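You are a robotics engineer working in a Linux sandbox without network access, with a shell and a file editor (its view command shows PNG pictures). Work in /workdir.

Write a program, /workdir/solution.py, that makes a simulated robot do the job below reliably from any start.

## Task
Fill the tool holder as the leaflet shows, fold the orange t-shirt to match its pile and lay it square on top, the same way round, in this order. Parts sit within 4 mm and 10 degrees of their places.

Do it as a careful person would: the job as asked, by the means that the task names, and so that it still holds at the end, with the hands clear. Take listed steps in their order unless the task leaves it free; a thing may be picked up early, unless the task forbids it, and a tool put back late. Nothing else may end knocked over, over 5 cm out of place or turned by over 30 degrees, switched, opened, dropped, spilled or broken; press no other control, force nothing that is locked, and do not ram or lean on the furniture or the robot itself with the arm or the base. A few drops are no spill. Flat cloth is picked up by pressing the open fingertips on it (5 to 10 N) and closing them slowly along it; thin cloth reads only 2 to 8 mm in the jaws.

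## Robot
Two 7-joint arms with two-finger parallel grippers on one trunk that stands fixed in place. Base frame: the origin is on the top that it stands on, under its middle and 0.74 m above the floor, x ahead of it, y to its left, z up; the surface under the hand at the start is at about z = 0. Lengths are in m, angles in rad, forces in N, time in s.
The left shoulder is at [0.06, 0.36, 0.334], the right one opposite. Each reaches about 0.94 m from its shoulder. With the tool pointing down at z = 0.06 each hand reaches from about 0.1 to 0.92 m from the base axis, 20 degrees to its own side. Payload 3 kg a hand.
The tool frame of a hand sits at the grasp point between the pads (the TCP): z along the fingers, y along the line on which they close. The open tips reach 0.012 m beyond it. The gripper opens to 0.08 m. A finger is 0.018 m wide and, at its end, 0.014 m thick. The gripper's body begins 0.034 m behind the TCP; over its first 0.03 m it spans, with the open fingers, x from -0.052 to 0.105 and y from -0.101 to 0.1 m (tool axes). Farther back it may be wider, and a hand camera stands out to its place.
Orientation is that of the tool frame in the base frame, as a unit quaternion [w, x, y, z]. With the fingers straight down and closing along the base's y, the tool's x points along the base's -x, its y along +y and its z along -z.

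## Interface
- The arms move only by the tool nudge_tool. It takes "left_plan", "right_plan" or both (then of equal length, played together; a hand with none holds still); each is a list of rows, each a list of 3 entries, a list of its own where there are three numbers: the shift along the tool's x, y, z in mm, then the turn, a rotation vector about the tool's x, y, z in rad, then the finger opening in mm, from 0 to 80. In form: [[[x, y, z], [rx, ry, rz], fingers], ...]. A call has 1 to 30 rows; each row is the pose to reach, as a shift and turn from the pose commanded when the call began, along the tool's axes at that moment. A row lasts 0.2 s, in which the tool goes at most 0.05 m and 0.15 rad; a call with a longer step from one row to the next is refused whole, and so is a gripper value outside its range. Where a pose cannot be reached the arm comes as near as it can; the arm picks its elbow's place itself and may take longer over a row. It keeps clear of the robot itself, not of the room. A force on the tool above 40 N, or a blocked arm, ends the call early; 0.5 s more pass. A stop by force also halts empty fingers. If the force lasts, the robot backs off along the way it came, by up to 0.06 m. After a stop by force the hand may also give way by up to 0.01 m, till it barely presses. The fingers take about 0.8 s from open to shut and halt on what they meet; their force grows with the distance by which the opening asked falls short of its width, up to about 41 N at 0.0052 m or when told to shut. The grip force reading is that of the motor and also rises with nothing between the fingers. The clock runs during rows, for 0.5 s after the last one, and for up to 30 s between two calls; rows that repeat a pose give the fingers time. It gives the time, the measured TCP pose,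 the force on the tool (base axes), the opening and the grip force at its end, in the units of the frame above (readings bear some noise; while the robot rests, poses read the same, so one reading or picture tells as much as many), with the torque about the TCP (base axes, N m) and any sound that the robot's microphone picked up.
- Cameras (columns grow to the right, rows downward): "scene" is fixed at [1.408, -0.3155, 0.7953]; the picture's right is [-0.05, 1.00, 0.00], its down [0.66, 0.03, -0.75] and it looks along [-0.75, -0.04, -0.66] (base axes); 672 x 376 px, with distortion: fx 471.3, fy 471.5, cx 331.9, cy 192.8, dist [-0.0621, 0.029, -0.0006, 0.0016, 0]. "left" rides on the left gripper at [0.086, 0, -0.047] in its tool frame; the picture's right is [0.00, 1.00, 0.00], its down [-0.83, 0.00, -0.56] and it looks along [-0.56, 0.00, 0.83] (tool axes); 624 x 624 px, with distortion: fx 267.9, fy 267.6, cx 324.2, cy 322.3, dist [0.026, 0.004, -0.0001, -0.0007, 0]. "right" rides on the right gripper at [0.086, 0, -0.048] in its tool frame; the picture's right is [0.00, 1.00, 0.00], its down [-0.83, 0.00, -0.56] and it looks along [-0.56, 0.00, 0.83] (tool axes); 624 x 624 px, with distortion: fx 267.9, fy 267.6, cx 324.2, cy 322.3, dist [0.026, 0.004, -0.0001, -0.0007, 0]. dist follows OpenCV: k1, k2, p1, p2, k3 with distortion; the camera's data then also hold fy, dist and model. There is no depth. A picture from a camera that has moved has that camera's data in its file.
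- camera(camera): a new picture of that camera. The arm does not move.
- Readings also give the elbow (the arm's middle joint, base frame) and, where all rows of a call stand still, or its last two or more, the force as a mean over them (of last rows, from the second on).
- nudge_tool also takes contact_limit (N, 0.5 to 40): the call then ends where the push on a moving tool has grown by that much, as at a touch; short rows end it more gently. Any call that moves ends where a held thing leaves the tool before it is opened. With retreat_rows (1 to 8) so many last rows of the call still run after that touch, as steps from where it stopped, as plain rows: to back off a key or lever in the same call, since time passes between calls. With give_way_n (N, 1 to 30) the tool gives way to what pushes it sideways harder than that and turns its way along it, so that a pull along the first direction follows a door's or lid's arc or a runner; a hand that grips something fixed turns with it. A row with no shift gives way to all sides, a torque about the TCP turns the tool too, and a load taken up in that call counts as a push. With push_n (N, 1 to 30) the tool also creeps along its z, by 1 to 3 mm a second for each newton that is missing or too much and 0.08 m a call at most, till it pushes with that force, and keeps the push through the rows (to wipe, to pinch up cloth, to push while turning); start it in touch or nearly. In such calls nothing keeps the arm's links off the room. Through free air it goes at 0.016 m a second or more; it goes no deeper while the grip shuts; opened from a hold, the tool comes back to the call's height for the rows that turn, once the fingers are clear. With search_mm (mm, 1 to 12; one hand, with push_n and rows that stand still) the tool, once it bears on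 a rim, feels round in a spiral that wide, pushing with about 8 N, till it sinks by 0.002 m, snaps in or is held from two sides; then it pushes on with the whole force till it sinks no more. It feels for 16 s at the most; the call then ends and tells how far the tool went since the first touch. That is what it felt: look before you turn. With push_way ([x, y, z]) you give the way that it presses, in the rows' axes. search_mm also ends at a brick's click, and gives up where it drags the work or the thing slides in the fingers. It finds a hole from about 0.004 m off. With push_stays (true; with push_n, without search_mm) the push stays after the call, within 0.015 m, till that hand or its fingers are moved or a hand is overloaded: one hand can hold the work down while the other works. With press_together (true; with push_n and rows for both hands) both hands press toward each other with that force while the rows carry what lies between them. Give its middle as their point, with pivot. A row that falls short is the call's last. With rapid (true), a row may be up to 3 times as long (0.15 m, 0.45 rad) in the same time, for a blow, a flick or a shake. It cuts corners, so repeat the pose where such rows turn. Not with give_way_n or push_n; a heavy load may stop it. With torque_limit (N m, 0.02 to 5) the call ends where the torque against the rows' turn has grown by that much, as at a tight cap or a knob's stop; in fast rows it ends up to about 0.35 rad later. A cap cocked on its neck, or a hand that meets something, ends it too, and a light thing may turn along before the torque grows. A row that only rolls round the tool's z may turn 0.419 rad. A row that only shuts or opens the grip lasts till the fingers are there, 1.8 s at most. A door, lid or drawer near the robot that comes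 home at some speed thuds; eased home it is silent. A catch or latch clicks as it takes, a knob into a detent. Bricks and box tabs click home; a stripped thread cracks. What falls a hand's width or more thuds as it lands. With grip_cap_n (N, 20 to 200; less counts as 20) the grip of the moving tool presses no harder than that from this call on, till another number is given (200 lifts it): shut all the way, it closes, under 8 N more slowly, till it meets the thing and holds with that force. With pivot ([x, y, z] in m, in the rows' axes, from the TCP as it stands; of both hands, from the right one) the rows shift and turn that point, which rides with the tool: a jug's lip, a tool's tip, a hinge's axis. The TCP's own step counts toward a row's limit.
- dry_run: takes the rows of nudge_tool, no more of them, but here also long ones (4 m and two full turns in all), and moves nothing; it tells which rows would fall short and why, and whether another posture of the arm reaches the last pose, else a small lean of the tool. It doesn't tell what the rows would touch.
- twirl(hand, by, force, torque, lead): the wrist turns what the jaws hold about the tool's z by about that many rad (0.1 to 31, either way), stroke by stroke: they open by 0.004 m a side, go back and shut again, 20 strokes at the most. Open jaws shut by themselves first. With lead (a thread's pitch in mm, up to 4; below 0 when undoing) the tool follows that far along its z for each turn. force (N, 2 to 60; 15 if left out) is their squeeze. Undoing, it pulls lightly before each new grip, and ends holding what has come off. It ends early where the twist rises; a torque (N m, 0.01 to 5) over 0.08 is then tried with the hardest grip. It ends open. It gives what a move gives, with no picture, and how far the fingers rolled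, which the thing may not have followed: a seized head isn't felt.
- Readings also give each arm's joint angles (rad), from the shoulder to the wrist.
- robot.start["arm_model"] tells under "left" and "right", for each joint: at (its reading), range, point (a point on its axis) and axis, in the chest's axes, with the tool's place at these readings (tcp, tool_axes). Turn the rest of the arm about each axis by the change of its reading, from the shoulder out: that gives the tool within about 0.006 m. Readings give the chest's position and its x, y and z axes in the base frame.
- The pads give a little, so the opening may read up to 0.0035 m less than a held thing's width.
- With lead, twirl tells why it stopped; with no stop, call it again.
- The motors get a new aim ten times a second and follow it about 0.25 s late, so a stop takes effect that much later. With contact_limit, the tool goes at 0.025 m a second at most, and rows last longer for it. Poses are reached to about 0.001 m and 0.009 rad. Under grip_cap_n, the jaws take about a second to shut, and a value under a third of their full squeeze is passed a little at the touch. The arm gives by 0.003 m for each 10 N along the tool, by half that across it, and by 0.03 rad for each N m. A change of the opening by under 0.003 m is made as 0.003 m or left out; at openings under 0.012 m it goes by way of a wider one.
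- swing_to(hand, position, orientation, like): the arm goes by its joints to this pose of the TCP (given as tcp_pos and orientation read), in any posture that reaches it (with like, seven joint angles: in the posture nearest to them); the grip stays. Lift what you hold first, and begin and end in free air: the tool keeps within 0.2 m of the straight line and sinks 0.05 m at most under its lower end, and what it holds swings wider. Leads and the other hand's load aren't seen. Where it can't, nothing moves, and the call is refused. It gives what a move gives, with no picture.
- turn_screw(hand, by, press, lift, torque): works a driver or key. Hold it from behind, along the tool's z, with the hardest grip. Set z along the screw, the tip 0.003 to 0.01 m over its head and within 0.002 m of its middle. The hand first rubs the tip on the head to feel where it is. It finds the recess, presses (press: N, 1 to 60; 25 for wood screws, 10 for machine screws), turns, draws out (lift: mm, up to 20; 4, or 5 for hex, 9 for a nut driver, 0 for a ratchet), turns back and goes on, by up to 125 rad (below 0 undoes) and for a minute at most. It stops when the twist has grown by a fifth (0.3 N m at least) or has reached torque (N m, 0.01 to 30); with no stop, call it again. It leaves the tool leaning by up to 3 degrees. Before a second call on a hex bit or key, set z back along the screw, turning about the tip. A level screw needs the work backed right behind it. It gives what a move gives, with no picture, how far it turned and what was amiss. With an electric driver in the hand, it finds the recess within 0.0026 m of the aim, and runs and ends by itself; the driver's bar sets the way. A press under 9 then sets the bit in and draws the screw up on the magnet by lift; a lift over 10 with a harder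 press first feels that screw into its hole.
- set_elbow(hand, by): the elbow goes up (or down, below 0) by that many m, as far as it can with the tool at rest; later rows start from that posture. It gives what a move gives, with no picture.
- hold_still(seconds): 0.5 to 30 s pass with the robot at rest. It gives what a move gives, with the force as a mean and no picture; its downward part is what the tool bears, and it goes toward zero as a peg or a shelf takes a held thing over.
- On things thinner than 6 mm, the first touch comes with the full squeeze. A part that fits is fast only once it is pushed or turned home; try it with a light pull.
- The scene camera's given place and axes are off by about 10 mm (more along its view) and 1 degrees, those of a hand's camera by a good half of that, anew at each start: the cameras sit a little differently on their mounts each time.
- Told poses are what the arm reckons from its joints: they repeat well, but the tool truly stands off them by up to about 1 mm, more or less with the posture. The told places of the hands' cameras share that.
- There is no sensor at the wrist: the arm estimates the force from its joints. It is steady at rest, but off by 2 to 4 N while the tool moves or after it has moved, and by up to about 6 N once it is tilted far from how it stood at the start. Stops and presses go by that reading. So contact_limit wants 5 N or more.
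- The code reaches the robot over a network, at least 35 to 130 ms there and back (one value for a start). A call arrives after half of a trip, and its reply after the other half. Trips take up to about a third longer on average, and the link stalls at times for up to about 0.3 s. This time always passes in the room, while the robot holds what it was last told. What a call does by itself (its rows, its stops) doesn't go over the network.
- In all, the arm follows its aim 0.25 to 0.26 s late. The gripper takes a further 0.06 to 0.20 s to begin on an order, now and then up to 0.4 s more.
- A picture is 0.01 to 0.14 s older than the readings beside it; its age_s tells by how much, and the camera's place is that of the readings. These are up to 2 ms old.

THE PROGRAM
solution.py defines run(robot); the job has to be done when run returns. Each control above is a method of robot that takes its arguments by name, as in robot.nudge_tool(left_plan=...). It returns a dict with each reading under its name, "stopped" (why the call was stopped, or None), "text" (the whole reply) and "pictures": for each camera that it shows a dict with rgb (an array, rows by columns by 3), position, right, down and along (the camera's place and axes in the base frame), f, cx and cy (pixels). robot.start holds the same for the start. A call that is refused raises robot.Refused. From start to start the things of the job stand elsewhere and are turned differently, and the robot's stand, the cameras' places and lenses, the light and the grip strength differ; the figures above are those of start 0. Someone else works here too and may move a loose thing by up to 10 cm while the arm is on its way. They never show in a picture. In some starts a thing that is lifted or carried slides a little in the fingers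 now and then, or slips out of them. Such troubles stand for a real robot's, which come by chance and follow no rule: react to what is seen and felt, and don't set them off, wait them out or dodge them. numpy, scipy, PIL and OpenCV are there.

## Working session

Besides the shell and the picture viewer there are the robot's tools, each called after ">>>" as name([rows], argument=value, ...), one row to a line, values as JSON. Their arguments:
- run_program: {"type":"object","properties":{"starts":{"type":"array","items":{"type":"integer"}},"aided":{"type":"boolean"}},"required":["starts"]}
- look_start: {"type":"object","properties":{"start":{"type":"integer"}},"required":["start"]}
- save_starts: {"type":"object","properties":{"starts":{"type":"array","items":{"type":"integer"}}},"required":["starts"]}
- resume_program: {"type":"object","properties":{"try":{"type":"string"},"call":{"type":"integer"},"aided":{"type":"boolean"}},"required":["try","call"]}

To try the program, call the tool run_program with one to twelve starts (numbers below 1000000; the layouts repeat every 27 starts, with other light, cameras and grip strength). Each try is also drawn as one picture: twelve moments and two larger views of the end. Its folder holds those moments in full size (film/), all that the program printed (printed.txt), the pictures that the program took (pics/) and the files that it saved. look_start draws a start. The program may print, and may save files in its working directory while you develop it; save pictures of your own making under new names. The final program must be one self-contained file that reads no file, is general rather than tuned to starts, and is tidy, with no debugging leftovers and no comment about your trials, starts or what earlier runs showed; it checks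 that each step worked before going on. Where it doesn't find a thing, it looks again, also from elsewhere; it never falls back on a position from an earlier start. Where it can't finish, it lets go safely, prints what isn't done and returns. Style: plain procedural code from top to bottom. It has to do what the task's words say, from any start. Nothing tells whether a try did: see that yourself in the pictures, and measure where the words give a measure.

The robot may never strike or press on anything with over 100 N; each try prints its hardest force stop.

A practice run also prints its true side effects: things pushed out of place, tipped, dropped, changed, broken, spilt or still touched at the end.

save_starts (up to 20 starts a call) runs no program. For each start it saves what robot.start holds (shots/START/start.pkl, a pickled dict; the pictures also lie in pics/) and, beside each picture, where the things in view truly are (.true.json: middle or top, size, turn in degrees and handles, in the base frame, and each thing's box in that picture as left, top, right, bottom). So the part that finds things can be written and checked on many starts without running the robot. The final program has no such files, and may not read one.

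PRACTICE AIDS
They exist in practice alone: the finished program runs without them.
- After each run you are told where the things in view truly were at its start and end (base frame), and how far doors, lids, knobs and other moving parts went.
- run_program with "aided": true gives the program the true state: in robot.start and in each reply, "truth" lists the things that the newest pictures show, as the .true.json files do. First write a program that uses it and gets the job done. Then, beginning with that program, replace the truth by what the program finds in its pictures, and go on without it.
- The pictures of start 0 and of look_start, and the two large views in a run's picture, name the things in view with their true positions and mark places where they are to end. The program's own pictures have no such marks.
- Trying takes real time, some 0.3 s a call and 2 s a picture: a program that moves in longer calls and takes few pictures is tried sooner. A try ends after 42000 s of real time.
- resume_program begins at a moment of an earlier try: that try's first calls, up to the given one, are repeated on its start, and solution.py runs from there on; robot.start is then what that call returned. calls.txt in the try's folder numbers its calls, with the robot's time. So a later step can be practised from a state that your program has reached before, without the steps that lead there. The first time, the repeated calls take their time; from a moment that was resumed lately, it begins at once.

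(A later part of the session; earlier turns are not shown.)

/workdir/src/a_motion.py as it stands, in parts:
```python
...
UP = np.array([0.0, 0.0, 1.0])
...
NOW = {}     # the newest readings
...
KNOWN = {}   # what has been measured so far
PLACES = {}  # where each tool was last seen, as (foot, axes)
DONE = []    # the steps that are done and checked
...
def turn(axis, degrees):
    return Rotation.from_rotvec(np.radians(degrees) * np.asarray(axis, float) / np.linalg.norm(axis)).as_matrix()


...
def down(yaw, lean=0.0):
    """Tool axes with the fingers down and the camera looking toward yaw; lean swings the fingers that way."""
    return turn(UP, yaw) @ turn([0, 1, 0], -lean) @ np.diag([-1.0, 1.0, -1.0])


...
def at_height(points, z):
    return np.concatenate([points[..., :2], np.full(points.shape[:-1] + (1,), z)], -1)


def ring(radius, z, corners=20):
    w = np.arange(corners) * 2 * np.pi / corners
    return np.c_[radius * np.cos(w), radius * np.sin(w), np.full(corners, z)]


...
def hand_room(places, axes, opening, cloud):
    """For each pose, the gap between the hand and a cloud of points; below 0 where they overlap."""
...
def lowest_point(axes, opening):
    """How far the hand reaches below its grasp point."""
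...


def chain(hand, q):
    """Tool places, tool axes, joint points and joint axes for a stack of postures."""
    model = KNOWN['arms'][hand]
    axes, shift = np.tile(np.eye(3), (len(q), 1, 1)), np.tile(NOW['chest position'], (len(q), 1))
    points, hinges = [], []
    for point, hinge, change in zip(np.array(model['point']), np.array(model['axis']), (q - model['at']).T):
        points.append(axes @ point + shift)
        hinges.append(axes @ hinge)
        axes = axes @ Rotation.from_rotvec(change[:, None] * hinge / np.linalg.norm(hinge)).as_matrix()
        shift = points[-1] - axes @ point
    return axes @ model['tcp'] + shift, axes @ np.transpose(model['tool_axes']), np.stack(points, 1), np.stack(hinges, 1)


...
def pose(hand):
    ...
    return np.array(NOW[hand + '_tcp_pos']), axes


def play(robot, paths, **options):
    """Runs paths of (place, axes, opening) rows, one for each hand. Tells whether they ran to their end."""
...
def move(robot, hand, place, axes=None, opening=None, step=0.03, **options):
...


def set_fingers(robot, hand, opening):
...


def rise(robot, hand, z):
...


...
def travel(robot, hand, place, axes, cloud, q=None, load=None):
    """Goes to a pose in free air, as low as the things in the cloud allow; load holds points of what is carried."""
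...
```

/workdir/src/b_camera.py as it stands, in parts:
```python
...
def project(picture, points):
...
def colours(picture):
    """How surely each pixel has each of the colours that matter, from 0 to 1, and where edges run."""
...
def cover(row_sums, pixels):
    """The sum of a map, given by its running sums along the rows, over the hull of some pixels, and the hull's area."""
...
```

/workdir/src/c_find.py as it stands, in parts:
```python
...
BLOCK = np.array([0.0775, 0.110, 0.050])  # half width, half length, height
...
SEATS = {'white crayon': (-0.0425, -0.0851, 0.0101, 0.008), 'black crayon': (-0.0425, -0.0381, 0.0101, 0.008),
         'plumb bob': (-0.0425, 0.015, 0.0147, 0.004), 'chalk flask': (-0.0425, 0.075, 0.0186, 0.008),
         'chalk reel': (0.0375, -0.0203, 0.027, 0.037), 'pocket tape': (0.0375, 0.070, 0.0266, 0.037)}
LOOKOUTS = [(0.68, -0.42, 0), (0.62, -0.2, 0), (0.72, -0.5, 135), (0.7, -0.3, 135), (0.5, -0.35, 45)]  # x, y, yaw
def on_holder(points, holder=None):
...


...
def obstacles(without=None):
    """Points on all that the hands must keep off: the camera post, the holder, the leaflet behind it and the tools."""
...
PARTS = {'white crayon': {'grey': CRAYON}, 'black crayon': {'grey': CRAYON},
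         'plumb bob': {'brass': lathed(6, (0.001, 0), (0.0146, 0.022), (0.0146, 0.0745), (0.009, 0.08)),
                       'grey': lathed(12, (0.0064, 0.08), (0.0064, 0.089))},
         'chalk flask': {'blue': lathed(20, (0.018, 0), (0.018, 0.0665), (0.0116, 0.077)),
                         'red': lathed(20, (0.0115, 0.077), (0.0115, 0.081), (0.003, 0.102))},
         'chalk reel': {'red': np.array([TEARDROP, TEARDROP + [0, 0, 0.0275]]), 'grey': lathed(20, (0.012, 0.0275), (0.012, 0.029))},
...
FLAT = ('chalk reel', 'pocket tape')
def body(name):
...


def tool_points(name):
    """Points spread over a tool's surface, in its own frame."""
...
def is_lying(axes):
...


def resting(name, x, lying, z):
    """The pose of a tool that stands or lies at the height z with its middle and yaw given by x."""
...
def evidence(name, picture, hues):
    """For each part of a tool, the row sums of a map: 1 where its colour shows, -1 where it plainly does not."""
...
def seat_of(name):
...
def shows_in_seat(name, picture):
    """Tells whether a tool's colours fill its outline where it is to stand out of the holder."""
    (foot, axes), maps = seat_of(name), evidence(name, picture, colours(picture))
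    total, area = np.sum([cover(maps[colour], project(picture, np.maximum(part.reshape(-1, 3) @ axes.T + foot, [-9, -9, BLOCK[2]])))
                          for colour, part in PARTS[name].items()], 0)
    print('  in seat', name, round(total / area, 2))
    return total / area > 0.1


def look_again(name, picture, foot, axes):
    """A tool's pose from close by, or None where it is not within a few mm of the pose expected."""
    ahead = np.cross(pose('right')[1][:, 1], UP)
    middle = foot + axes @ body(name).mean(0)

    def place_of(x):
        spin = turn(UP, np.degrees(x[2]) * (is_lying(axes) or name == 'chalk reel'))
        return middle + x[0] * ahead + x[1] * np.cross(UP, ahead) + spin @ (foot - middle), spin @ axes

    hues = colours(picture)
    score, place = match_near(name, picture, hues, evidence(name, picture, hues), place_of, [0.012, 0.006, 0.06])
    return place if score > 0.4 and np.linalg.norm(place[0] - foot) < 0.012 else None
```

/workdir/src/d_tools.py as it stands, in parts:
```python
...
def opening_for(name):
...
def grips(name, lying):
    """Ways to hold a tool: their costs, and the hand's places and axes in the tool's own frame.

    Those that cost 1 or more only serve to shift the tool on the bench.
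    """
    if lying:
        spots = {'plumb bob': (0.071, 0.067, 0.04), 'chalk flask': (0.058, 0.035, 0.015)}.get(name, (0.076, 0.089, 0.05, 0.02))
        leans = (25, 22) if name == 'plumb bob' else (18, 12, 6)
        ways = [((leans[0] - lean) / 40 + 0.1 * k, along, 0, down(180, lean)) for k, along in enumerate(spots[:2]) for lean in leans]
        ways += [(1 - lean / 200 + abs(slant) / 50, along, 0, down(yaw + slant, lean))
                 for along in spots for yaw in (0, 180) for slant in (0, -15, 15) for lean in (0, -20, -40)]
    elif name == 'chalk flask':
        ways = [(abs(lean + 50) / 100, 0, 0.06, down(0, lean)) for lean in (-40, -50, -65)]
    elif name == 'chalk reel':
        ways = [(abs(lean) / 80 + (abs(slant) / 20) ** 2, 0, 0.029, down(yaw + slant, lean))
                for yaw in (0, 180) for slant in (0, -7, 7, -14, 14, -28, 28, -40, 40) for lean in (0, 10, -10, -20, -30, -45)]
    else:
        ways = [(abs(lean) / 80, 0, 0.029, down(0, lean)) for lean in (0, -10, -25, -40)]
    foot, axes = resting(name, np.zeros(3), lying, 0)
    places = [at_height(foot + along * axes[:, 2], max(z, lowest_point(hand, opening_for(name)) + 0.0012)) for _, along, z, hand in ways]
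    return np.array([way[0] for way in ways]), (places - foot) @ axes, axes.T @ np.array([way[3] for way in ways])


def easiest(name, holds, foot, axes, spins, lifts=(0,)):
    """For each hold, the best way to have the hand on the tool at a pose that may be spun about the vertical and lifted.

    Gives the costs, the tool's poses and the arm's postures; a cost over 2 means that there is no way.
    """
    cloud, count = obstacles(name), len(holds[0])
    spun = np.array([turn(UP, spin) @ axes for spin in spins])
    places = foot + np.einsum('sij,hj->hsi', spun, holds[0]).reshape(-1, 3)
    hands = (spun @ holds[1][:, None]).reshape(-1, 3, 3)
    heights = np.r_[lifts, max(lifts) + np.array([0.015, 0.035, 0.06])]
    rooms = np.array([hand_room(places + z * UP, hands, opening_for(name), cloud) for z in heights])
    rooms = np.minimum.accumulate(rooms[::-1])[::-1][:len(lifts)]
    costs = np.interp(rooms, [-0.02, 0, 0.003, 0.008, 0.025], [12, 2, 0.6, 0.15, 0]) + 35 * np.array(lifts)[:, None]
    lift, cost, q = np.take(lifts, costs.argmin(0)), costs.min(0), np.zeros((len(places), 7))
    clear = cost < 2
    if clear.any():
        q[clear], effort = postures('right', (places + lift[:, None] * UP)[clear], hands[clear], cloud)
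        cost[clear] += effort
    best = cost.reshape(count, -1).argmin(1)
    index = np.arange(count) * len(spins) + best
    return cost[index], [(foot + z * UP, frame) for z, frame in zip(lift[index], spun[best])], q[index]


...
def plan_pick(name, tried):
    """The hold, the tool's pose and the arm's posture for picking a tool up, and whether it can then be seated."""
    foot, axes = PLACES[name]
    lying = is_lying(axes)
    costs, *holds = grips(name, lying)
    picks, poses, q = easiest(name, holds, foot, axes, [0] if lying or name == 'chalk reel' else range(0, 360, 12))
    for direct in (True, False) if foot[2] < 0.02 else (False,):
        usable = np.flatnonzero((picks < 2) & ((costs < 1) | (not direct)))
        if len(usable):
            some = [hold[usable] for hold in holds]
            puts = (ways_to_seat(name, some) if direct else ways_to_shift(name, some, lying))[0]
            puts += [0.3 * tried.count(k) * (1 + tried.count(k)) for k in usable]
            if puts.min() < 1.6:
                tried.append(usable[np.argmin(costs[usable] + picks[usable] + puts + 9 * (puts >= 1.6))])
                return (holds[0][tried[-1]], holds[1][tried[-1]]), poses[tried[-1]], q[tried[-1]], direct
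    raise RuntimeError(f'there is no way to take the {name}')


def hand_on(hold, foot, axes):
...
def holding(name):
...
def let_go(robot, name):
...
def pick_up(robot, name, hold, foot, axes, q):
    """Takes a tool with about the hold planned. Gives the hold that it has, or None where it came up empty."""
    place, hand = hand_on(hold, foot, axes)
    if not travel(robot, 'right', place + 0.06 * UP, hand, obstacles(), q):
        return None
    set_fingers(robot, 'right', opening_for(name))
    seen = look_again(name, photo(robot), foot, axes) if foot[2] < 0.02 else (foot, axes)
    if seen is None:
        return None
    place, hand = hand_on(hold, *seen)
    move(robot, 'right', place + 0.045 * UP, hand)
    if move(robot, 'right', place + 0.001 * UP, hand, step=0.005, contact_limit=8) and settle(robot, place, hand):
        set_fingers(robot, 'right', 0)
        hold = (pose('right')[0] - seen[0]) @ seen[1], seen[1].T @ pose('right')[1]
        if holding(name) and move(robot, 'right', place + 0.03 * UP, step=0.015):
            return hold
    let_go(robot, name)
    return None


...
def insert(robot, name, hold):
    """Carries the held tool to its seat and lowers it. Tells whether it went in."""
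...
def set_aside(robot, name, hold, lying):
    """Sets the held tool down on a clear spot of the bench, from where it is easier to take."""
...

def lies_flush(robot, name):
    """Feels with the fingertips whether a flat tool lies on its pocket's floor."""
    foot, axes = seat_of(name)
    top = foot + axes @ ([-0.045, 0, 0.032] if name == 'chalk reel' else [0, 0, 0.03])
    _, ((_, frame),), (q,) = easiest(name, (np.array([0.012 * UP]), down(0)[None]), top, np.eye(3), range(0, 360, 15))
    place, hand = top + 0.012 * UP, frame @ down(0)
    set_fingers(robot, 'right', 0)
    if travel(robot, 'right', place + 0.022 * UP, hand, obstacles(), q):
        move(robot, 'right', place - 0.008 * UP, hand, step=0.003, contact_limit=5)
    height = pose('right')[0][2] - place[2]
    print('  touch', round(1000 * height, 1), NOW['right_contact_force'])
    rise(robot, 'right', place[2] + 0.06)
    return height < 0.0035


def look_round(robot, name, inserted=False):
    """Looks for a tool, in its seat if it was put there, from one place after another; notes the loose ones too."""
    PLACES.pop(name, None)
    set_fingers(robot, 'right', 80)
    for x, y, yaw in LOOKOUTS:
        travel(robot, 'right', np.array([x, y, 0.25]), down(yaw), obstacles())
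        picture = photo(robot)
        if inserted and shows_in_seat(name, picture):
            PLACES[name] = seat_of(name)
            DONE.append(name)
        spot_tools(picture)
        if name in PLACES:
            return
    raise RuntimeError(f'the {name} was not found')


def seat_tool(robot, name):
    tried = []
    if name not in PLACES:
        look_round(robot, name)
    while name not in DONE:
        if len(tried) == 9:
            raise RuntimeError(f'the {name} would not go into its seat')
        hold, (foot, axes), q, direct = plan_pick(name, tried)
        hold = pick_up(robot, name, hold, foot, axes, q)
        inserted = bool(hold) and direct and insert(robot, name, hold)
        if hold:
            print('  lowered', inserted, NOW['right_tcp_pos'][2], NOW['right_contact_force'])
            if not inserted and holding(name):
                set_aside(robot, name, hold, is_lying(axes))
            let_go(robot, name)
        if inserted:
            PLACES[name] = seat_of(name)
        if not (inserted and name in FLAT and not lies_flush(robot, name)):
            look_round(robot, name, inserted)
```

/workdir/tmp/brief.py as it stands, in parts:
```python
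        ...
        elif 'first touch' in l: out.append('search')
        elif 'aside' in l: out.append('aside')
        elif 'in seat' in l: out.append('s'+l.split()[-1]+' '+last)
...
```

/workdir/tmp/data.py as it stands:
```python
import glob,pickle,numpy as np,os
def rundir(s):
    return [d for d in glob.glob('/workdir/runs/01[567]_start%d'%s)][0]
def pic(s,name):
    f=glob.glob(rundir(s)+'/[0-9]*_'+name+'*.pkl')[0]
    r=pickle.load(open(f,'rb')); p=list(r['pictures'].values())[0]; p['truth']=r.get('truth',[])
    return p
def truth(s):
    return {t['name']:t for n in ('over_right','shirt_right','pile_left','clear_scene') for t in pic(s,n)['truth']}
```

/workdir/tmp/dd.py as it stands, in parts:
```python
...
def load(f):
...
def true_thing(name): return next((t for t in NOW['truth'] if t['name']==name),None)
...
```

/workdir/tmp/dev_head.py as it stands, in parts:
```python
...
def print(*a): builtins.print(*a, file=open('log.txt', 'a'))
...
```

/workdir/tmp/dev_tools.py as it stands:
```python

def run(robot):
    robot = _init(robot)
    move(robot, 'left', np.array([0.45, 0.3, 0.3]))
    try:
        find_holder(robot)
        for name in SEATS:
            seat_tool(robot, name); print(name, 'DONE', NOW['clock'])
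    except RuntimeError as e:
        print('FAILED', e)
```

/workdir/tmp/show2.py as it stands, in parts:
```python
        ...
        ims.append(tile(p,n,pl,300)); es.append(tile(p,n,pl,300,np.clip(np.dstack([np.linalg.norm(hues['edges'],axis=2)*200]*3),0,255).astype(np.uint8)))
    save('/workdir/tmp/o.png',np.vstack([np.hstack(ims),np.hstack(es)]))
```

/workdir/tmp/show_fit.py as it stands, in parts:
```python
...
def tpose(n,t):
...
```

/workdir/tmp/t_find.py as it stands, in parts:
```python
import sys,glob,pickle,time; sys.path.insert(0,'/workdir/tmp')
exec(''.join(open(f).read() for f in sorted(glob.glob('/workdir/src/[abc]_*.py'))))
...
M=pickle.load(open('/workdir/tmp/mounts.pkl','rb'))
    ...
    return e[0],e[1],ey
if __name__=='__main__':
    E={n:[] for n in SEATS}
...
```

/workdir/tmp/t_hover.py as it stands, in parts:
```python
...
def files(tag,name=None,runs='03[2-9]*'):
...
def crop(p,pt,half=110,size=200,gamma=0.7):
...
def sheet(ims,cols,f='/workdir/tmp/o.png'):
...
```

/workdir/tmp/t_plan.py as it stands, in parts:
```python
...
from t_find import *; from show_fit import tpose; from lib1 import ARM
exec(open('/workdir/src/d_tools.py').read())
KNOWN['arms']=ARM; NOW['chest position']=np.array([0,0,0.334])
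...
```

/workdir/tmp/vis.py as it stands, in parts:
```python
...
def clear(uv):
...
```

```bash
cd /workdir; python3 - <<'EOF'
s=open('src/d_tools.py').read()
s=s.replace("(0.071, 0.067, 0.04)","(0.069, 0.064, 0.04)").replace("(0.076, 0.089, 0.05, 0.02)","(0.076, 0.084, 0.05, 0.02)").replace("leans = (25, 22) if","leans = (24, 18, 12) if")
open('src/d_tools.py','w').write(s)
EOF
cat > tmp/t_rand.py <<'EOF'
import sys; sys.path.insert(0,'/workdir/tmp')
from t_find import *; from show_fit import tpose; from lib1 import ARM
exec(open('/workdir/src/d_tools.py').read())
KNOWN['arms']=ARM; NOW['chest position']=np.array([0,0,0.334])
def cases(seed,count):
    rng=np.random.default_rng(seed)
    while count:
        s=rng.integers(26); T=truth(s); KNOWN['holder']=M[s][6:]; PLACES.clear(); PLACES.update({n:tpose(n,T[n]) for n in SEATS})
        k=rng.integers(6); n=list(SEATS)[k]; DONE[:]=list(SEATS)[:k]
        for m in DONE: PLACES[m]=seat_of(m)
        foot,axes=PLACES[n]; a=rng.uniform(0,360); dropped=rng.random()<0.4
        if dropped and n=='chalk flask': foot,axes=resting(n,np.r_[foot[:2],0],True,0)
        R=turn(UP,rng.uniform(0,360)*dropped); mid=foot+axes@body(n).mean(0)
        foot,axes=mid+R@(foot-mid)+turn(UP,a)[:,0]*rng.uniform(0.04,0.1),R@axes
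        pts=tool_points(n)@axes.T+foot; loc=(pts-at_height(KNOWN['holder'],0))@turn(UP,np.degrees(KNOWN['holder'][2]))
        mid=pts.mean(0)
        if (abs(loc[:,:2])<BLOCK[:2]+0.002).all(1).any() or (mid[0]+mid[1])/2**.5>0.44+0.05*(s in (6,22)): continue
        if np.linalg.norm(pts[:,None]-obstacles(n),axis=2).min()<0.005: continue
        PLACES[n]=foot,axes; count-=1
        yield s,n,dropped
if __name__=='__main__':
    import collections; C=collections.Counter(); ims=[]
    for s,n,dropped in cases(int(sys.argv[1]),int(sys.argv[2])):
        try: r='direct' if plan_pick(n,[])[3] else 'shift'
        except RuntimeError:
            r='NO'; im=np.full((200,200,3),255,np.uint8); Rm=turn(UP,45); px=lambda p: np.round((p@Rm)[...,:2]*[400,-400]+[0,-215]).astype(np.int32)
            for q in px(obstacles(n)): cv2.circle(im,tuple(q),1,(150,150,150),-1)
            for q in px(tool_points(n)@PLACES[n][1].T+PLACES[n][0]): cv2.circle(im,tuple(q),1,(0,0,255),-1)
            cv2.putText(im,'%d %s'%(s,n),(2,12),0,0.4,(0,0,0)); cv2.rectangle(im,(0,0),(199,199),(0,0,0)); ims.append(im)
        C[n,dropped,r]+=1
    for n in SEATS: print(n,[[C[n,d,r] for r in ('direct','shift','NO')] for d in (False,True)])
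    while len(ims)%7: ims.append(ims[0]*0)
    cv2.imwrite('/workdir/tmp/o.png',np.vstack([np.hstack(ims[i:i+7]) for i in range(0,min(len(ims),28),7)]))
EOF
cd tmp; time python3 t_rand.py 0 240
```

```text
white crayon [[13, 2, 2], [8, 4, 0]]
black crayon [[27, 3, 2], [17, 6, 0]]
plumb bob [[14, 6, 0], [6, 6, 0]]
chalk flask [[16, 0, 5], [0, 2, 17]]
chalk reel [[17, 5, 1], [9, 6, 2]]
pocket tape [[25, 0, 0], [18, 0, 1]]
real	2m20.401s
user	2m13.667s
sys	0m6.844s
```

View /workdir/tmp/o.png

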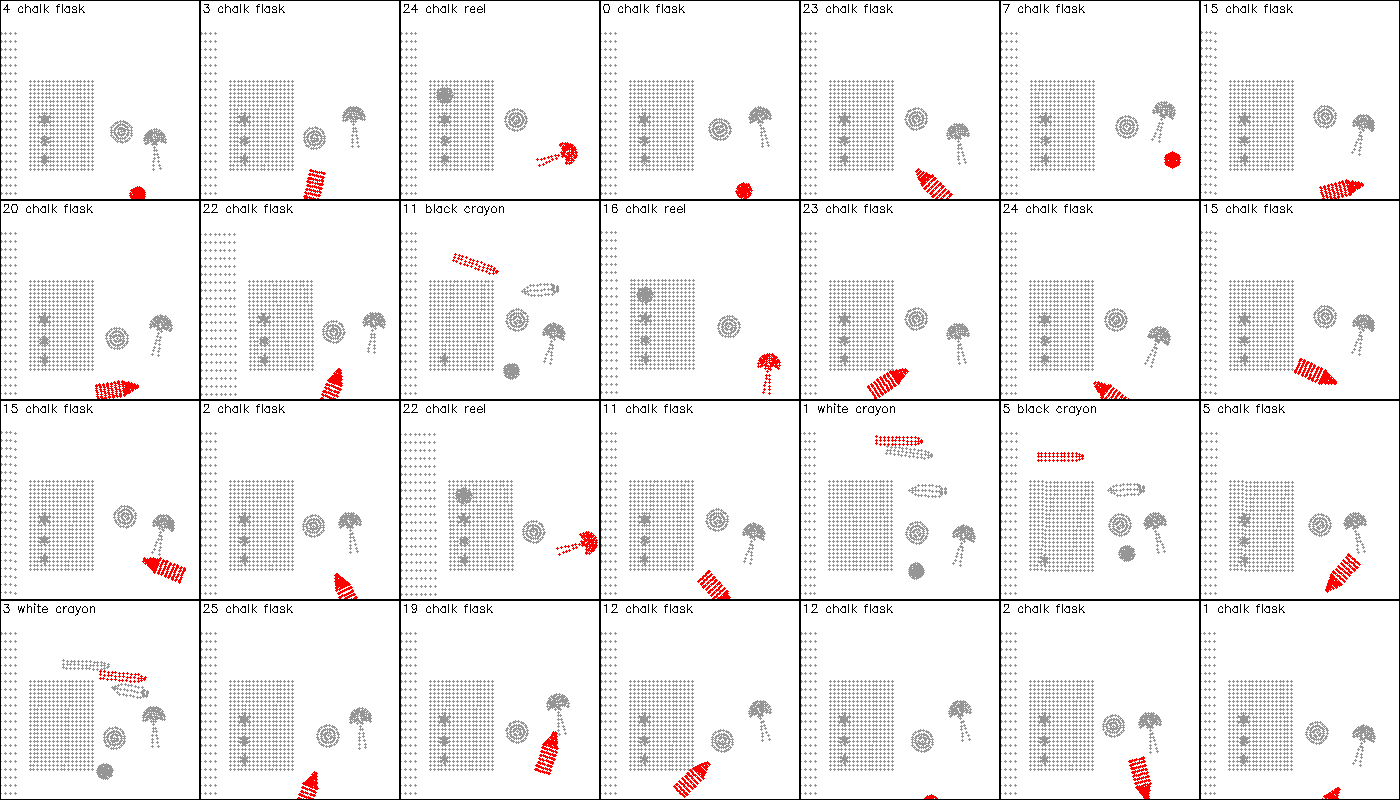

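```bash
cd /workdir; grep -h -A3 "left the tool" runs/035*/log.txt | grep -v lowered | sed 's/nudge_tool {} stopped in//; s/(right hand): the held thing left the tool; the commanded//' | cut -c1-130
python3 - <<'EOF'
s=open('src/d_tools.py').read()
s=s.replace('''    """The hold, the tool's pose and the arm's posture for picking a tool up, and whether it can then be seated."""''','''    """The hold, the tool's pose and the arm's posture for picking a tool up, and whether it can then be seated; or None."""''')
s=s.replace("    raise RuntimeError(f'there is no way to take the {name}')\n","    return None\n")
a=s.index('def lies_flush('); b=s.index('def look_round(')
s=s[:a]+'''def touch(robot, point, leans, without=None):
    """Brings the shut fingertips down on a point until they feel something. Gives how far above the point that was."""
    hands = np.array([down(0, lean) for lean in leans])
    offsets = np.array([lowest_point(hand, 0) * UP for hand in hands])
    costs, poses, q = easiest(without, (offsets, hands), point, np.eye(3), range(0, 360, 15), opening=0)
    k = np.argmin(costs + np.abs(leans) / 100)
    place, hand = hand_on((offsets[k], hands[k]), *poses[k])
    set_fingers(robot, 'right', 0)
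    if costs[k] > 4 or not travel(robot, 'right', place + 0.025 * UP, hand, obstacles(), q[k]):
        raise RuntimeError('a tool is out of reach')
    move(robot, 'right', place - 0.008 * UP, hand, step=0.003, contact_limit=5)
    return pose('right')[0][2] - place[2]


def lies_flush(robot, name):
    """Feels with the fingertips whether a flat tool lies on its pocket's floor."""
    foot, axes = seat_of(name)
    height = touch(robot, foot + axes @ ([-0.045, 0, 0.032] if name == 'chalk reel' else [0, 0, 0.03]), [0], name)
    print('  touch', round(1000 * height, 1), NOW['right_contact_force'])
    rise(robot, 'right', pose('right')[0][2] + 0.06)
    return height < 0.0035


def drag_clear(robot, name):
    """Draws a tool that the fingers cannot get round a little way toward the free bench, by pressing on it."""
    foot, axes = PLACES[name]
    points, cloud = tool_points(name) @ axes.T + foot, obstacles(name)
    if np.ptp(points[:, 2]) > 0.05:
        raise RuntimeError(f'there is no way to take the {name}')
    top, cloud = at_height(points.mean(0), points[:, 2].max()), cloud[cloud[:, 2] < 0.06]
    ways = ring(0.045, 0, 16)
    rooms = np.array([[np.linalg.norm((points[::3, None] + part * way - cloud)[..., :2], axis=2).min() for way in ways] for part in (0.4, 1)])
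    costs = np.linalg.norm(top + ways - on_holder([0.16, 0.08, top[2]]), axis=1) - 4 * np.minimum(rooms, [[0.01], [0.025]]).sum(0)
    print('  drag', np.round(ways[costs.argmin()], 3))
    touch(robot, top, [0, -20, -40, -55], name)
    move(robot, 'right', pose('right')[0] + ways[costs.argmin()], step=0.005)
    rise(robot, 'right', pose('right')[0][2] + 0.06)


def straighten(robot, name):
    """Sets a tool that stands on its point upright in its hole, with two pinches crosswise."""
    foot, axes = seat_of(name)
    hold = 0.074 * UP, down(0)
    for spins in ((45, 225), (135, 315)):
        (cost,), (seat,), (q,) = easiest(name, [np.array([part]) for part in hold], foot, axes, spins)
        place, hand = hand_on(hold, *seat)
        print('  straighten', round(cost, 2))
        if travel(robot, 'right', place + 0.06 * UP, hand, obstacles(), q):
            set_fingers(robot, 'right', opening_for(name) + 8)
            if move(robot, 'right', place, hand, step=0.005, contact_limit=8):
                play(robot, {'right': [(place, hand, 0), (place + 0.003 * UP, hand, 0), (place + 0.003 * UP, hand, 0), (place, hand, 0)]})
            let_go(robot, name)


'''+s[b:]
s=s.replace("def easiest(name, holds, foot, axes, spins, lifts=(0,)):","def easiest(name, holds, foot, axes, spins, lifts=(0,), opening=None):").replace("hand_room(places + z * UP, hands, opening_for(name), cloud)","hand_room(places + z * UP, hands, opening, cloud)").replace("    cloud, count = obstacles(name), len(holds[0])\n","    cloud, count, opening = obstacles(name), len(holds[0]), opening_for(name) if opening is None else opening\n")
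s=s.replace("def touch(robot, point, leans, without=None):","def touch(robot, name, point, leans):").replace("easiest(without,","easiest(name,").replace("raise RuntimeError('a tool is out of reach')","raise RuntimeError(f'the {name} is out of reach')").replace("touch(robot, top, [0, -20, -40, -55], name)","touch(robot, name, top, [0, -20, -40, -55])").replace("touch(robot, foot + axes @ ([-0.045, 0, 0.032] if name == 'chalk reel' else [0, 0, 0.03]), [0], name)","touch(robot, name, foot + axes @ ([-0.045, 0, 0.032] if name == 'chalk reel' else [0, 0, 0.03]), [0, -20])")
s=s[:s.index('def seat_tool(')]+'''def try_seating(robot, name, hold, place, q, direct):
    """Picks a tool up as planned and puts it in its seat, or else aside. Tells whether it went in."""
    hold = pick_up(robot, name, hold, *place, q)
    if hold is None:
        return False
    inserted = direct and insert(robot, name, hold)
    print('  lowered', inserted, NOW['right_tcp_pos'][2], NOW['right_contact_force'])
    if not inserted and holding(name):
        set_aside(robot, name, hold, is_lying(place[1]))
    let_go(robot, name)
    if inserted:
        PLACES[name] = seat_of(name)
    return inserted


def seat_tool(robot, name):
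    tried = []
    if name not in PLACES:
        look_round(robot, name)
    for _ in range(10):
        plan = plan_pick(name, tried)
        if plan is None:
            drag_clear(robot, name)
        inserted = plan is not None and try_seating(robot, name, *plan)
        if inserted and name == 'plumb bob':
            straighten(robot, name)
        if inserted and name in FLAT and not lies_flush(robot, name):
            continue
        look_round(robot, name, inserted)
        if name in DONE:
            return
    raise RuntimeError(f'the {name} would not go into its seat')
'''
open('src/d_tools.py','w').write(s)
EOF
cat > tmp/a.py <<'EOF'
from t_hover import *
for n in SEATS:
    R=[]
    for f,d in files('look_round',[n],'035*'):
        if d.get('inserted'):
            p=d['picture']; (foot, axes), maps = seat_of(n), evidence(n, p, colours(p))
            R.append((f,p,d))
    ims=[]
    if n in ('white crayon','plumb bob','chalk flask'):
        for f,p,d in R:
            load(f); (foot, axes)=seat_of(n); hues=colours(p); maps=evidence(n,p,hues)
            H=[project(p, np.maximum(part.reshape(-1, 3) @ axes.T + foot, [-9, -9, BLOCK[2]])) for part in PARTS[n].values()]
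            total,area=np.sum([cover(maps[c],h) for c,h in zip(PARTS[n],H)],0)
            if total/area<0.1:
                q=dict(p,rgb=p['rgb'].copy())
                for h in H: cv2.polylines(q['rgb'],[cv2.convexHull(h.astype(np.int32))],True,(255,255,0))
                g=dict(p,rgb=(np.dstack([hues[c] for c in ('red','brass' if 'bob' in n else 'grey','blue')])*255).astype(np.uint8))
                globals().setdefault('ALL',[]).append(np.vstack([crop(q,foot+0.07*UP,50,170),crop(g,foot+0.07*UP,50,170)]))
sheet(ALL,8)
EOF
cd tmp; python3 a.py
```

```text
   stop 216.6  row 4   [ 0.775 -0.312  0.14 ]
   12 look_round plumb bob 229.0 ([0.845, -0.302, 0.013], 'yaw', 137.0, 'tilt', 90, 'foot', -0.006)
FAILED there is no way to take the plumb bob
--
   stop 150.1  row 4   [ 0.771 -0.296  0.137]
   10 look_round plumb bob 162.1 ([0.702, -0.261, 0.013], 'yaw', -175.0, 'tilt', 90, 'foot', 0.0)
   11 pick_up plumb bob 170.1 ([0.702, -0.261, 0.013], 'yaw', -175.0, 'tilt', 90, 'foot', 0.0)
--
   stop 252.0  row 1   [ 0.903 -0.342  0.08 ]
   17 look_round chalk reel 264.2 ([0.919, -0.359, 0.016], 'yaw', 101.0, 'tilt', 0, 'foot', 0.0)
   18 pick_up chalk reel 270.6 ([0.919, -0.359, 0.016], 'yaw', 101.0, 'tilt', 0, 'foot', 0.0)
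--
   stop 140.2  row 4   [ 0.772 -0.308  0.151]
   10 look_round plumb bob 151.9 ([0.831, -0.29, 0.013], 'yaw', -45.0, 'tilt', 90, 'foot', 0.0)
   11 pick_up plumb bob 158.4 ([0.831, -0.29, 0.013], 'yaw', -45.0, 'tilt', 90, 'foot', 0.0)
```

View /workdir/tmp/o.png

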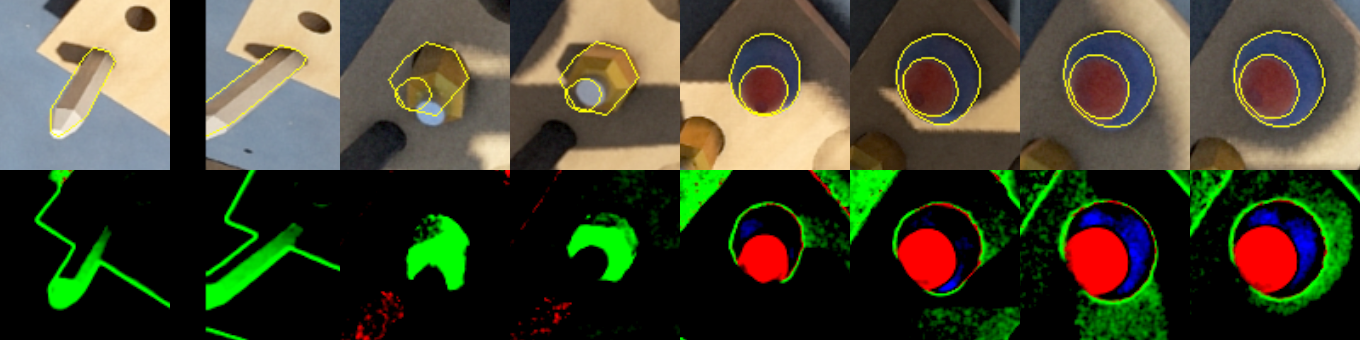

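```bash
cd /workdir; cat > tmp/a.py <<'EOF'
from t_hover import *
R={(n,k):[] for n in SEATS for k in (0,1)}
for f,d in files('look_round',None,'03[56]*'):
    p=d['picture']; hues=colours(p)
    if np.linalg.norm(pose('right')[0][:2]-LOOKOUTS[0][:2])>0.01: continue
    for n in SEATS:
        t=true_thing(n); (foot, axes)=seat_of(n)
        seated=bool(t) and np.linalg.norm(t['centre'][:2]-foot[:2])<0.03
        if not seated and any(m not in d['done'] for m in list(SEATS)[:max(0,list(SEATS).index(n)-1)]): continue
        H=[project(p, np.maximum(part.reshape(-1, 3) @ axes.T + foot, [-9, -9, BLOCK[2]])) for part in PARTS[n].values()]
        m=np.cumsum(np.max([hues[c] for c in PARTS[n]],0),1)
        total,area=cover(m,np.vstack(H))
        R[n,int(seated)].append(total/area)
for k,v in R.items(): print(k,len(v),np.round(np.percentile(v,[0,5,50,95,100]),2))
EOF
cd tmp; python3 a.py
```

```text
('white crayon', 0) 19 [0.03 0.03 0.03 0.05 0.08]
('white crayon', 1) 76 [0.47 0.59 0.89 0.96 0.97]
('black crayon', 0) 36 [0.   0.   0.07 0.34 0.35]
('black crayon', 1) 59 [0.47 0.54 0.74 0.87 0.88]
('plumb bob', 0) 38 [0.   0.01 0.05 0.25 0.27]
('plumb bob', 1) 28 [0.6  0.61 0.71 0.86 0.86]
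('chalk flask', 0) 27 [0.   0.   0.   0.06 0.07]
('chalk flask', 1) 22 [0.41 0.42 0.58 0.79 0.79]
('chalk reel', 0) 10 [0.   0.   0.   0.01 0.01]
('chalk reel', 1) 12 [0.79 0.8  0.83 0.86 0.87]
('pocket tape', 0) 10 [0.   0.   0.   0.01 0.01]
('pocket tape', 1) 6 [0.8  0.81 0.87 0.9  0.9 ]
```

```bash
cd /workdir; python3 - <<'EOF'
s=open('src/c_find.py').read()
a=s.index("    (foot, axes), maps = seat_of(name)"); b=s.index("def look_again(")
s=s[:a]+'''    (foot, axes), hues = seat_of(name), colours(picture)
    outline = project(picture, np.maximum(tool_points(name) @ axes.T + foot, [-np.inf, -np.inf, BLOCK[2]]))
    total, area = cover(np.cumsum(np.max([hues[colour] for colour in PARTS[name]], 0) * picture['free'], 1), outline)
    print('  in seat', name, round(total / area, 2))
    return total / area > 0.33


'''+s[b:]
open('src/c_find.py','w').write(s)
EOF
cat src/[a-d]_*.py tmp/dev_head.py tmp/dev_tools.py > solution.py; python3 -c "import solution"; sed -i "s/        elif 'aside' in l: out.append('aside')/        elif 'aside' in l or 'drag' in l: out.append(l.split()[0])/" tmp/brief.py
```

```text
(no output)
```

>>> run_program(starts=[2,12,15,16,20,21], aided=true)

```text
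start 2: the program ran to its end; ended at 306 s after 196 calls; force stops 0; side effects: none; picture: runs/037_start2/film.png
truly, at the start (base frame, m): chalk reel middle [0.88, -0.347, 0.016], turned 143.0 degrees; pocket tape middle [0.802, -0.402, 0.015], turned 140.0 degrees; plumb bob middle [0.751, -0.324, 0.013], turned 132.0 degrees; white crayon middle [0.741, -0.263, 0.009], turned 135.0 degrees; black crayon middle [0.661, -0.269, 0.009], turned 133.0 degrees; chalk flask middle [0.9, -0.477, 0.051], turned 157.0 degrees; orange t-shirt middle [0.418, -0.19, 0.002], its own corners (two of the hem, then the upper outer ends) [[0.473, 0.122, 0.002], [0.73, -0.136, 0.003], [0.522, -0.474, 0.003], [0.134, -0.086, 0.003]], the middle of its top edge [0.259, -0.349, 0.002], 100% lying open; tool holder leaflet middle [0.52, -0.769, 0.133], turned 137.0 degrees
truly, at the end (base frame, m): chalk reel middle [0.766, -0.498, 0.053], turned 135.0 degrees; pocket tape middle [0.686, -0.417, 0.052], turned 45.0 degrees; plumb bob middle [0.668, -0.512, 0.049], turned -44.0 degrees; white crayon middle [0.739, -0.583, 0.064], turned -19.0 degrees; black crayon middle [0.705, -0.55, 0.064], turned -11.0 degrees; chalk flask middle [0.626, -0.472, 0.059], turned 125.0 degrees; orange t-shirt middle [0.418, -0.19, 0.002], its own corners (two of the hem, then the upper outer ends) [[0.473, 0.122, 0.002], [0.73, -0.136, 0.003], [0.522, -0.474, 0.003], [0.134, -0.086, 0.003]], the middle of its top edge [0.259, -0.349, 0.002], 100% lying open; tool holder leaflet middle [0.52, -0.769, 0.133], turned 137.0 degrees; folded orange t-shirt middle [0.165, 0.164, 0.031], turned 130.0 degrees; folded orange t-shirt middle [0.166, 0.167, 0.01], turned 127.0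 degrees

start 12: the program ran to its end; ended at 311 s after 202 calls; force stops 0; side effects: none; picture: runs/037_start12/film.png
truly, at the start (base frame, m): chalk reel middle [0.878, -0.307, 0.016], turned 147.0 degrees; pocket tape middle [0.844, -0.413, 0.015], turned 114.0 degrees; plumb bob middle [0.743, -0.328, 0.013], turned 134.0 degrees; white crayon middle [0.683, -0.315, 0.009], turned 127.0 degrees; black crayon middle [0.712, -0.212, 0.009], turned 139.0 degrees; chalk flask middle [0.903, -0.454, 0.051], turned 130.0 degrees; orange t-shirt middle [0.418, -0.19, 0.002], its own corners (two of the hem, then the upper outer ends) [[0.473, 0.122, 0.002], [0.73, -0.136, 0.003], [0.522, -0.474, 0.003], [0.134, -0.086, 0.003]], the middle of its top edge [0.26, -0.349, 0.002], 100% lying open
truly, at the end (base frame, m): chalk reel middle [0.765, -0.498, 0.053], turned 135.0 degrees; pocket tape middle [0.686, -0.417, 0.052], turned -91.0 degrees; plumb bob middle [0.67, -0.513, 0.049], turned 0.0 degrees; white crayon middle [0.739, -0.584, 0.064], turned -19.0 degrees; black crayon middle [0.706, -0.55, 0.064], turned -11.0 degrees; chalk flask middle [0.626, -0.471, 0.059], turned 28.0 degrees; orange t-shirt middle [0.418, -0.19, 0.002], its own corners (two of the hem, then the upper outer ends) [[0.473, 0.122, 0.002], [0.73, -0.136, 0.003], [0.522, -0.474, 0.003], [0.134, -0.086, 0.003]], the middle of its top edge [0.26, -0.349, 0.002], 100% lying open; folded orange t-shirt middle [0.192, 0.197, 0.031], turned 130.0 degrees; tool holder leaflet middle [0.464, -0.712, 0.133], turned 142.0 degrees; folded orange t-shirt middle [0.193, 0.2, 0.01], turned 127.0 degrees

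start 15: the program ran to its end; ended at 370 s after 256 calls; force stops 0; side effects: none; picture: runs/037_start15/film.png
truly, at the start (base frame, m): chalk reel middle [0.901, -0.333, 0.016], turned 120.0 degrees; pocket tape middle [0.806, -0.365, 0.015], turned 140.0 degrees; plumb bob middle [0.75, -0.328, 0.013], turned 131.0 degrees; white crayon middle [0.727, -0.279, 0.009], turned 128.0 degrees; black crayon middle [0.621, -0.283, 0.009], turned 127.0 degrees; chalk flask middle [0.868, -0.43, 0.051], turned 115.0 degrees; orange t-shirt middle [0.418, -0.19, 0.002], its own corners (two of the hem, then the upper outer ends) [[0.473, 0.122, 0.002], [0.73, -0.136, 0.003], [0.522, -0.474, 0.003], [0.134, -0.086, 0.003]], the middle of its top edge [0.26, -0.349, 0.002], 100% lying open; tool holder leaflet middle [0.541, -0.692, 0.133], turned 139.0 degrees
truly, at the end (base frame, m): chalk reel middle [0.766, -0.496, 0.053], turned 135.0 degrees; pocket tape middle [0.686, -0.416, 0.052], turned 16.0 degrees; plumb bob middle [0.668, -0.513, 0.049], turned 1.0 degrees; white crayon middle [0.739, -0.583, 0.064], turned -19.0 degrees; black crayon middle [0.706, -0.551, 0.064], turned -3.0 degrees; chalk flask middle [0.626, -0.471, 0.059], turned 97.0 degrees; orange t-shirt middle [0.418, -0.19, 0.002], its own corners (two of the hem, then the upper outer ends) [[0.473, 0.122, 0.002], [0.73, -0.136, 0.002], [0.522, -0.474, 0.003], [0.134, -0.086, 0.003]], the middle of its top edge [0.26, -0.349, 0.002], 100% lying open; tool holder leaflet middle [0.541, -0.692, 0.133], turned 139.0 degrees; folded orange t-shirt middle [0.192, 0.143, 0.031], turned 138.0 degrees; folded orange t-shirt middle [0.196, 0.14, 0.01], turned 136.0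 degrees

start 16: the program ran to its end; ended at 342 s after 207 calls; force stops 0; side effects: none; picture: runs/037_start16/film.png
truly, at the start (base frame, m): chalk reel middle [0.907, -0.34, 0.016], turned 130.0 degrees; pocket tape middle [0.83, -0.376, 0.015], turned 130.0 degrees; plumb bob middle [0.762, -0.334, 0.013], turned 133.0 degrees; white crayon middle [0.69, -0.322, 0.009], turned 134.0 degrees; black crayon middle [0.648, -0.254, 0.009], turned 130.0 degrees; chalk flask middle [0.866, -0.433, 0.051], turned 132.0 degrees; orange t-shirt middle [0.418, -0.19, 0.002], its own corners (two of the hem, then the upper outer ends) [[0.473, 0.122, 0.002], [0.73, -0.136, 0.003], [0.522, -0.474, 0.003], [0.134, -0.086, 0.003]], the middle of its top edge [0.26, -0.349, 0.002], 100% lying open; folded orange t-shirt middle [0.187, 0.146, 0.031], turned 154.0 degrees; folded orange t-shirt middle [0.195, 0.141, 0.01], turned 151.0 degrees
truly, at the end (base frame, m): chalk reel middle [0.765, -0.497, 0.053], turned 135.0 degrees; pocket tape middle [0.686, -0.417, 0.052], turned -145.0 degrees; plumb bob middle [0.666, -0.514, 0.049], turned -45.0 degrees; white crayon middle [0.739, -0.583, 0.064], turned -19.0 degrees; black crayon middle [0.706, -0.55, 0.064], turned -2.0 degrees; chalk flask middle [0.626, -0.47, 0.059], turned 107.0 degrees; orange t-shirt middle [0.421, -0.192, 0.002], its own corners (two of the hem, then the upper outer ends) [[0.478, 0.119, 0.002], [0.734, -0.14, 0.002], [0.522, -0.475, 0.001], [0.139, -0.084, 0.002]], the middle of its top edge [0.262, -0.348, 0.002], 100% lying open; tool holder leaflet middle [0.568, -0.758, 0.133], turned 133.0 degrees; folded orange t-shirt middle [0.187, 0.146, 0.031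], turned 154.0 degrees; folded orange t-shirt middle [0.195, 0.141, 0.01], turned 151.0 degrees

start 20: the program ran to its end; ended at 372 s after 231 calls; force stops 0; side effects: none; picture: runs/037_start20/film.png
truly, at the start (base frame, m): chalk reel middle [0.899, -0.338, 0.016], turned 124.0 degrees; pocket tape middle [0.83, -0.418, 0.015], turned 136.0 degrees; plumb bob middle [0.756, -0.33, 0.013], turned 136.0 degrees; white crayon middle [0.718, -0.298, 0.009], turned 142.0 degrees; black crayon middle [0.655, -0.277, 0.009], turned 142.0 degrees; chalk flask middle [0.872, -0.481, 0.051], turned 133.0 degrees; orange t-shirt middle [0.418, -0.19, 0.002], its own corners (two of the hem, then the upper outer ends) [[0.473, 0.122, 0.002], [0.73, -0.136, 0.003], [0.522, -0.474, 0.003], [0.134, -0.086, 0.003]], the middle of its top edge [0.259, -0.349, 0.002], 100% lying open; tool holder leaflet middle [0.537, -0.767, 0.133], turned 140.0 degrees; folded orange t-shirt middle [0.202, 0.133, 0.031], turned 127.0 degrees
truly, at the end (base frame, m): chalk reel middle [0.766, -0.496, 0.053], turned 135.0 degrees; pocket tape middle [0.686, -0.417, 0.052], turned 44.0 degrees; plumb bob middle [0.669, -0.513, 0.049], turned 0.0 degrees; white crayon middle [0.738, -0.584, 0.064], turned -4.0 degrees; black crayon middle [0.705, -0.549, 0.064], turned -4.0 degrees; chalk flask middle [0.626, -0.47, 0.059], turned 114.0 degrees; orange t-shirt middle [0.418, -0.19, 0.002], its own corners (two of the hem, then the upper outer ends) [[0.473, 0.122, 0.002], [0.73, -0.136, 0.003], [0.522, -0.474, 0.003], [0.134, -0.086, 0.003]], the middle of its top edge [0.259, -0.349, 0.002], 100% lying open; folded orange t-shirt middle [0.202,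 0.133, 0.031], turned 127.0 degrees; tool holder leaflet middle [0.537, -0.767, 0.133], turned 140.0 degrees; folded orange t-shirt middle [0.202, 0.137, 0.01], turned 125.0 degrees

start 21: the program ran to its end; ended at 380 s after 236 calls; force stops 0; side effects: none; picture: runs/037_start21/film.png
truly, at the start (base frame, m): chalk reel middle [0.919, -0.338, 0.016], turned 131.0 degrees; pocket tape middle [0.839, -0.404, 0.015], turned 127.0 degrees; plumb bob middle [0.759, -0.335, 0.013], turned 135.0 degrees; white crayon middle [0.688, -0.312, 0.009], turned 132.0 degrees; black crayon middle [0.705, -0.22, 0.009], turned 149.0 degrees; chalk flask middle [0.903, -0.447, 0.051], turned 147.0 degrees; orange t-shirt middle [0.418, -0.19, 0.002], its own corners (two of the hem, then the upper outer ends) [[0.473, 0.122, 0.002], [0.73, -0.136, 0.003], [0.522, -0.474, 0.003], [0.134, -0.086, 0.003]], the middle of its top edge [0.259, -0.349, 0.002], 100% lying open; tool holder leaflet middle [0.619, -0.785, 0.133], turned 140.0 degrees
truly, at the end (base frame, m): chalk reel middle [0.766, -0.497, 0.053], turned 135.0 degrees; pocket tape middle [0.686, -0.417, 0.052], turned 128.0 degrees; plumb bob middle [0.669, -0.511, 0.048], turned -43.0 degrees; white crayon middle [0.74, -0.584, 0.064], turned -3.0 degrees; black crayon middle [0.706, -0.55, 0.064], turned -11.0 degrees; chalk flask middle [0.626, -0.471, 0.059], turned 113.0 degrees; orange t-shirt middle [0.418, -0.19, 0.002], its own corners (two of the hem, then the upper outer ends) [[0.473, 0.122, 0.002], [0.73, -0.136, 0.003], [0.522, -0.474, 0.003], [0.134, -0.086, 0.003]], the middle of its top edge [0.259, -0.349, 0.002], 100% lying open; tool holder leaflet middle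 [0.619, -0.785, 0.133], turned 140.0 degrees; folded orange t-shirt middle [0.183, 0.129, 0.031], turned 126.0 degrees; folded orange t-shirt middle [0.182, 0.132, 0.01], turned 124.0 degrees
```

```bash
cd /workdir; python3 tmp/brief.py 037; grep -h straighten runs/037*/log.txt | tr '\n' ' '
```

```text
start12 p s0.95 t0 f8 | p x s0.71 t0 f8 | p s0.74 t2 f3 | p s0.49 t0 f8 | p x T-0.4 s0.78 t0 f37 | p x T0.1 s0.85 t0 f37 |
start15 p s0.97 t0 f8 | p x s0.63 t0 f8 | p aside p s0.75 t0 f4 | p s0.47 t0 f8 | p aside p x T-1.9 s0.84 t0 f37 | p x T-1.2 s0.88 t0 f37 |
start16 p x x x search s0.73 t0 f8 | p s0.74 t0 f8 | p s0.77 t2 f3 | p s0.78 t0 f8 | p x x x search x T0.4 s0.81 t0 f37 | p x T0.8 s0.89 t0 f37 |
start2 p s0.8 t0 f8 | p x s0.87 t0 f8 | p s0.67 t0 f4 | p s0.78 t0 f8 | p x x T-0.4 s0.79 t0 f37 | p x T0.2 s0.88 t0 f37 |
start20 p s0.78 t0 f8 | p x s0.74 t0 f8 | p p aside p x s0.77 t2 f3 | p s0.78 t0 f8 | p x x T0.2 s0.83 t0 f37 | p x T0.8 s0.88 t0 f37 |
start21 p x s0.94 t0 f8 | p x s0.63 t0 f8 | p s0.61 t4 f3 | p s0.46 t0 f8 | p p aside p x T-0.6 s0.8 t0 f37 | p x T0.0 s0.88 t0 f37 |
  straighten 0.15   straighten 0.15   straighten 0.15   straighten 0.15   straighten 0.15   straighten 0.15   straighten 0.15   straighten 0.15   straighten 0.15   straighten 0.15   straighten 0.15   straighten 0.15 
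```

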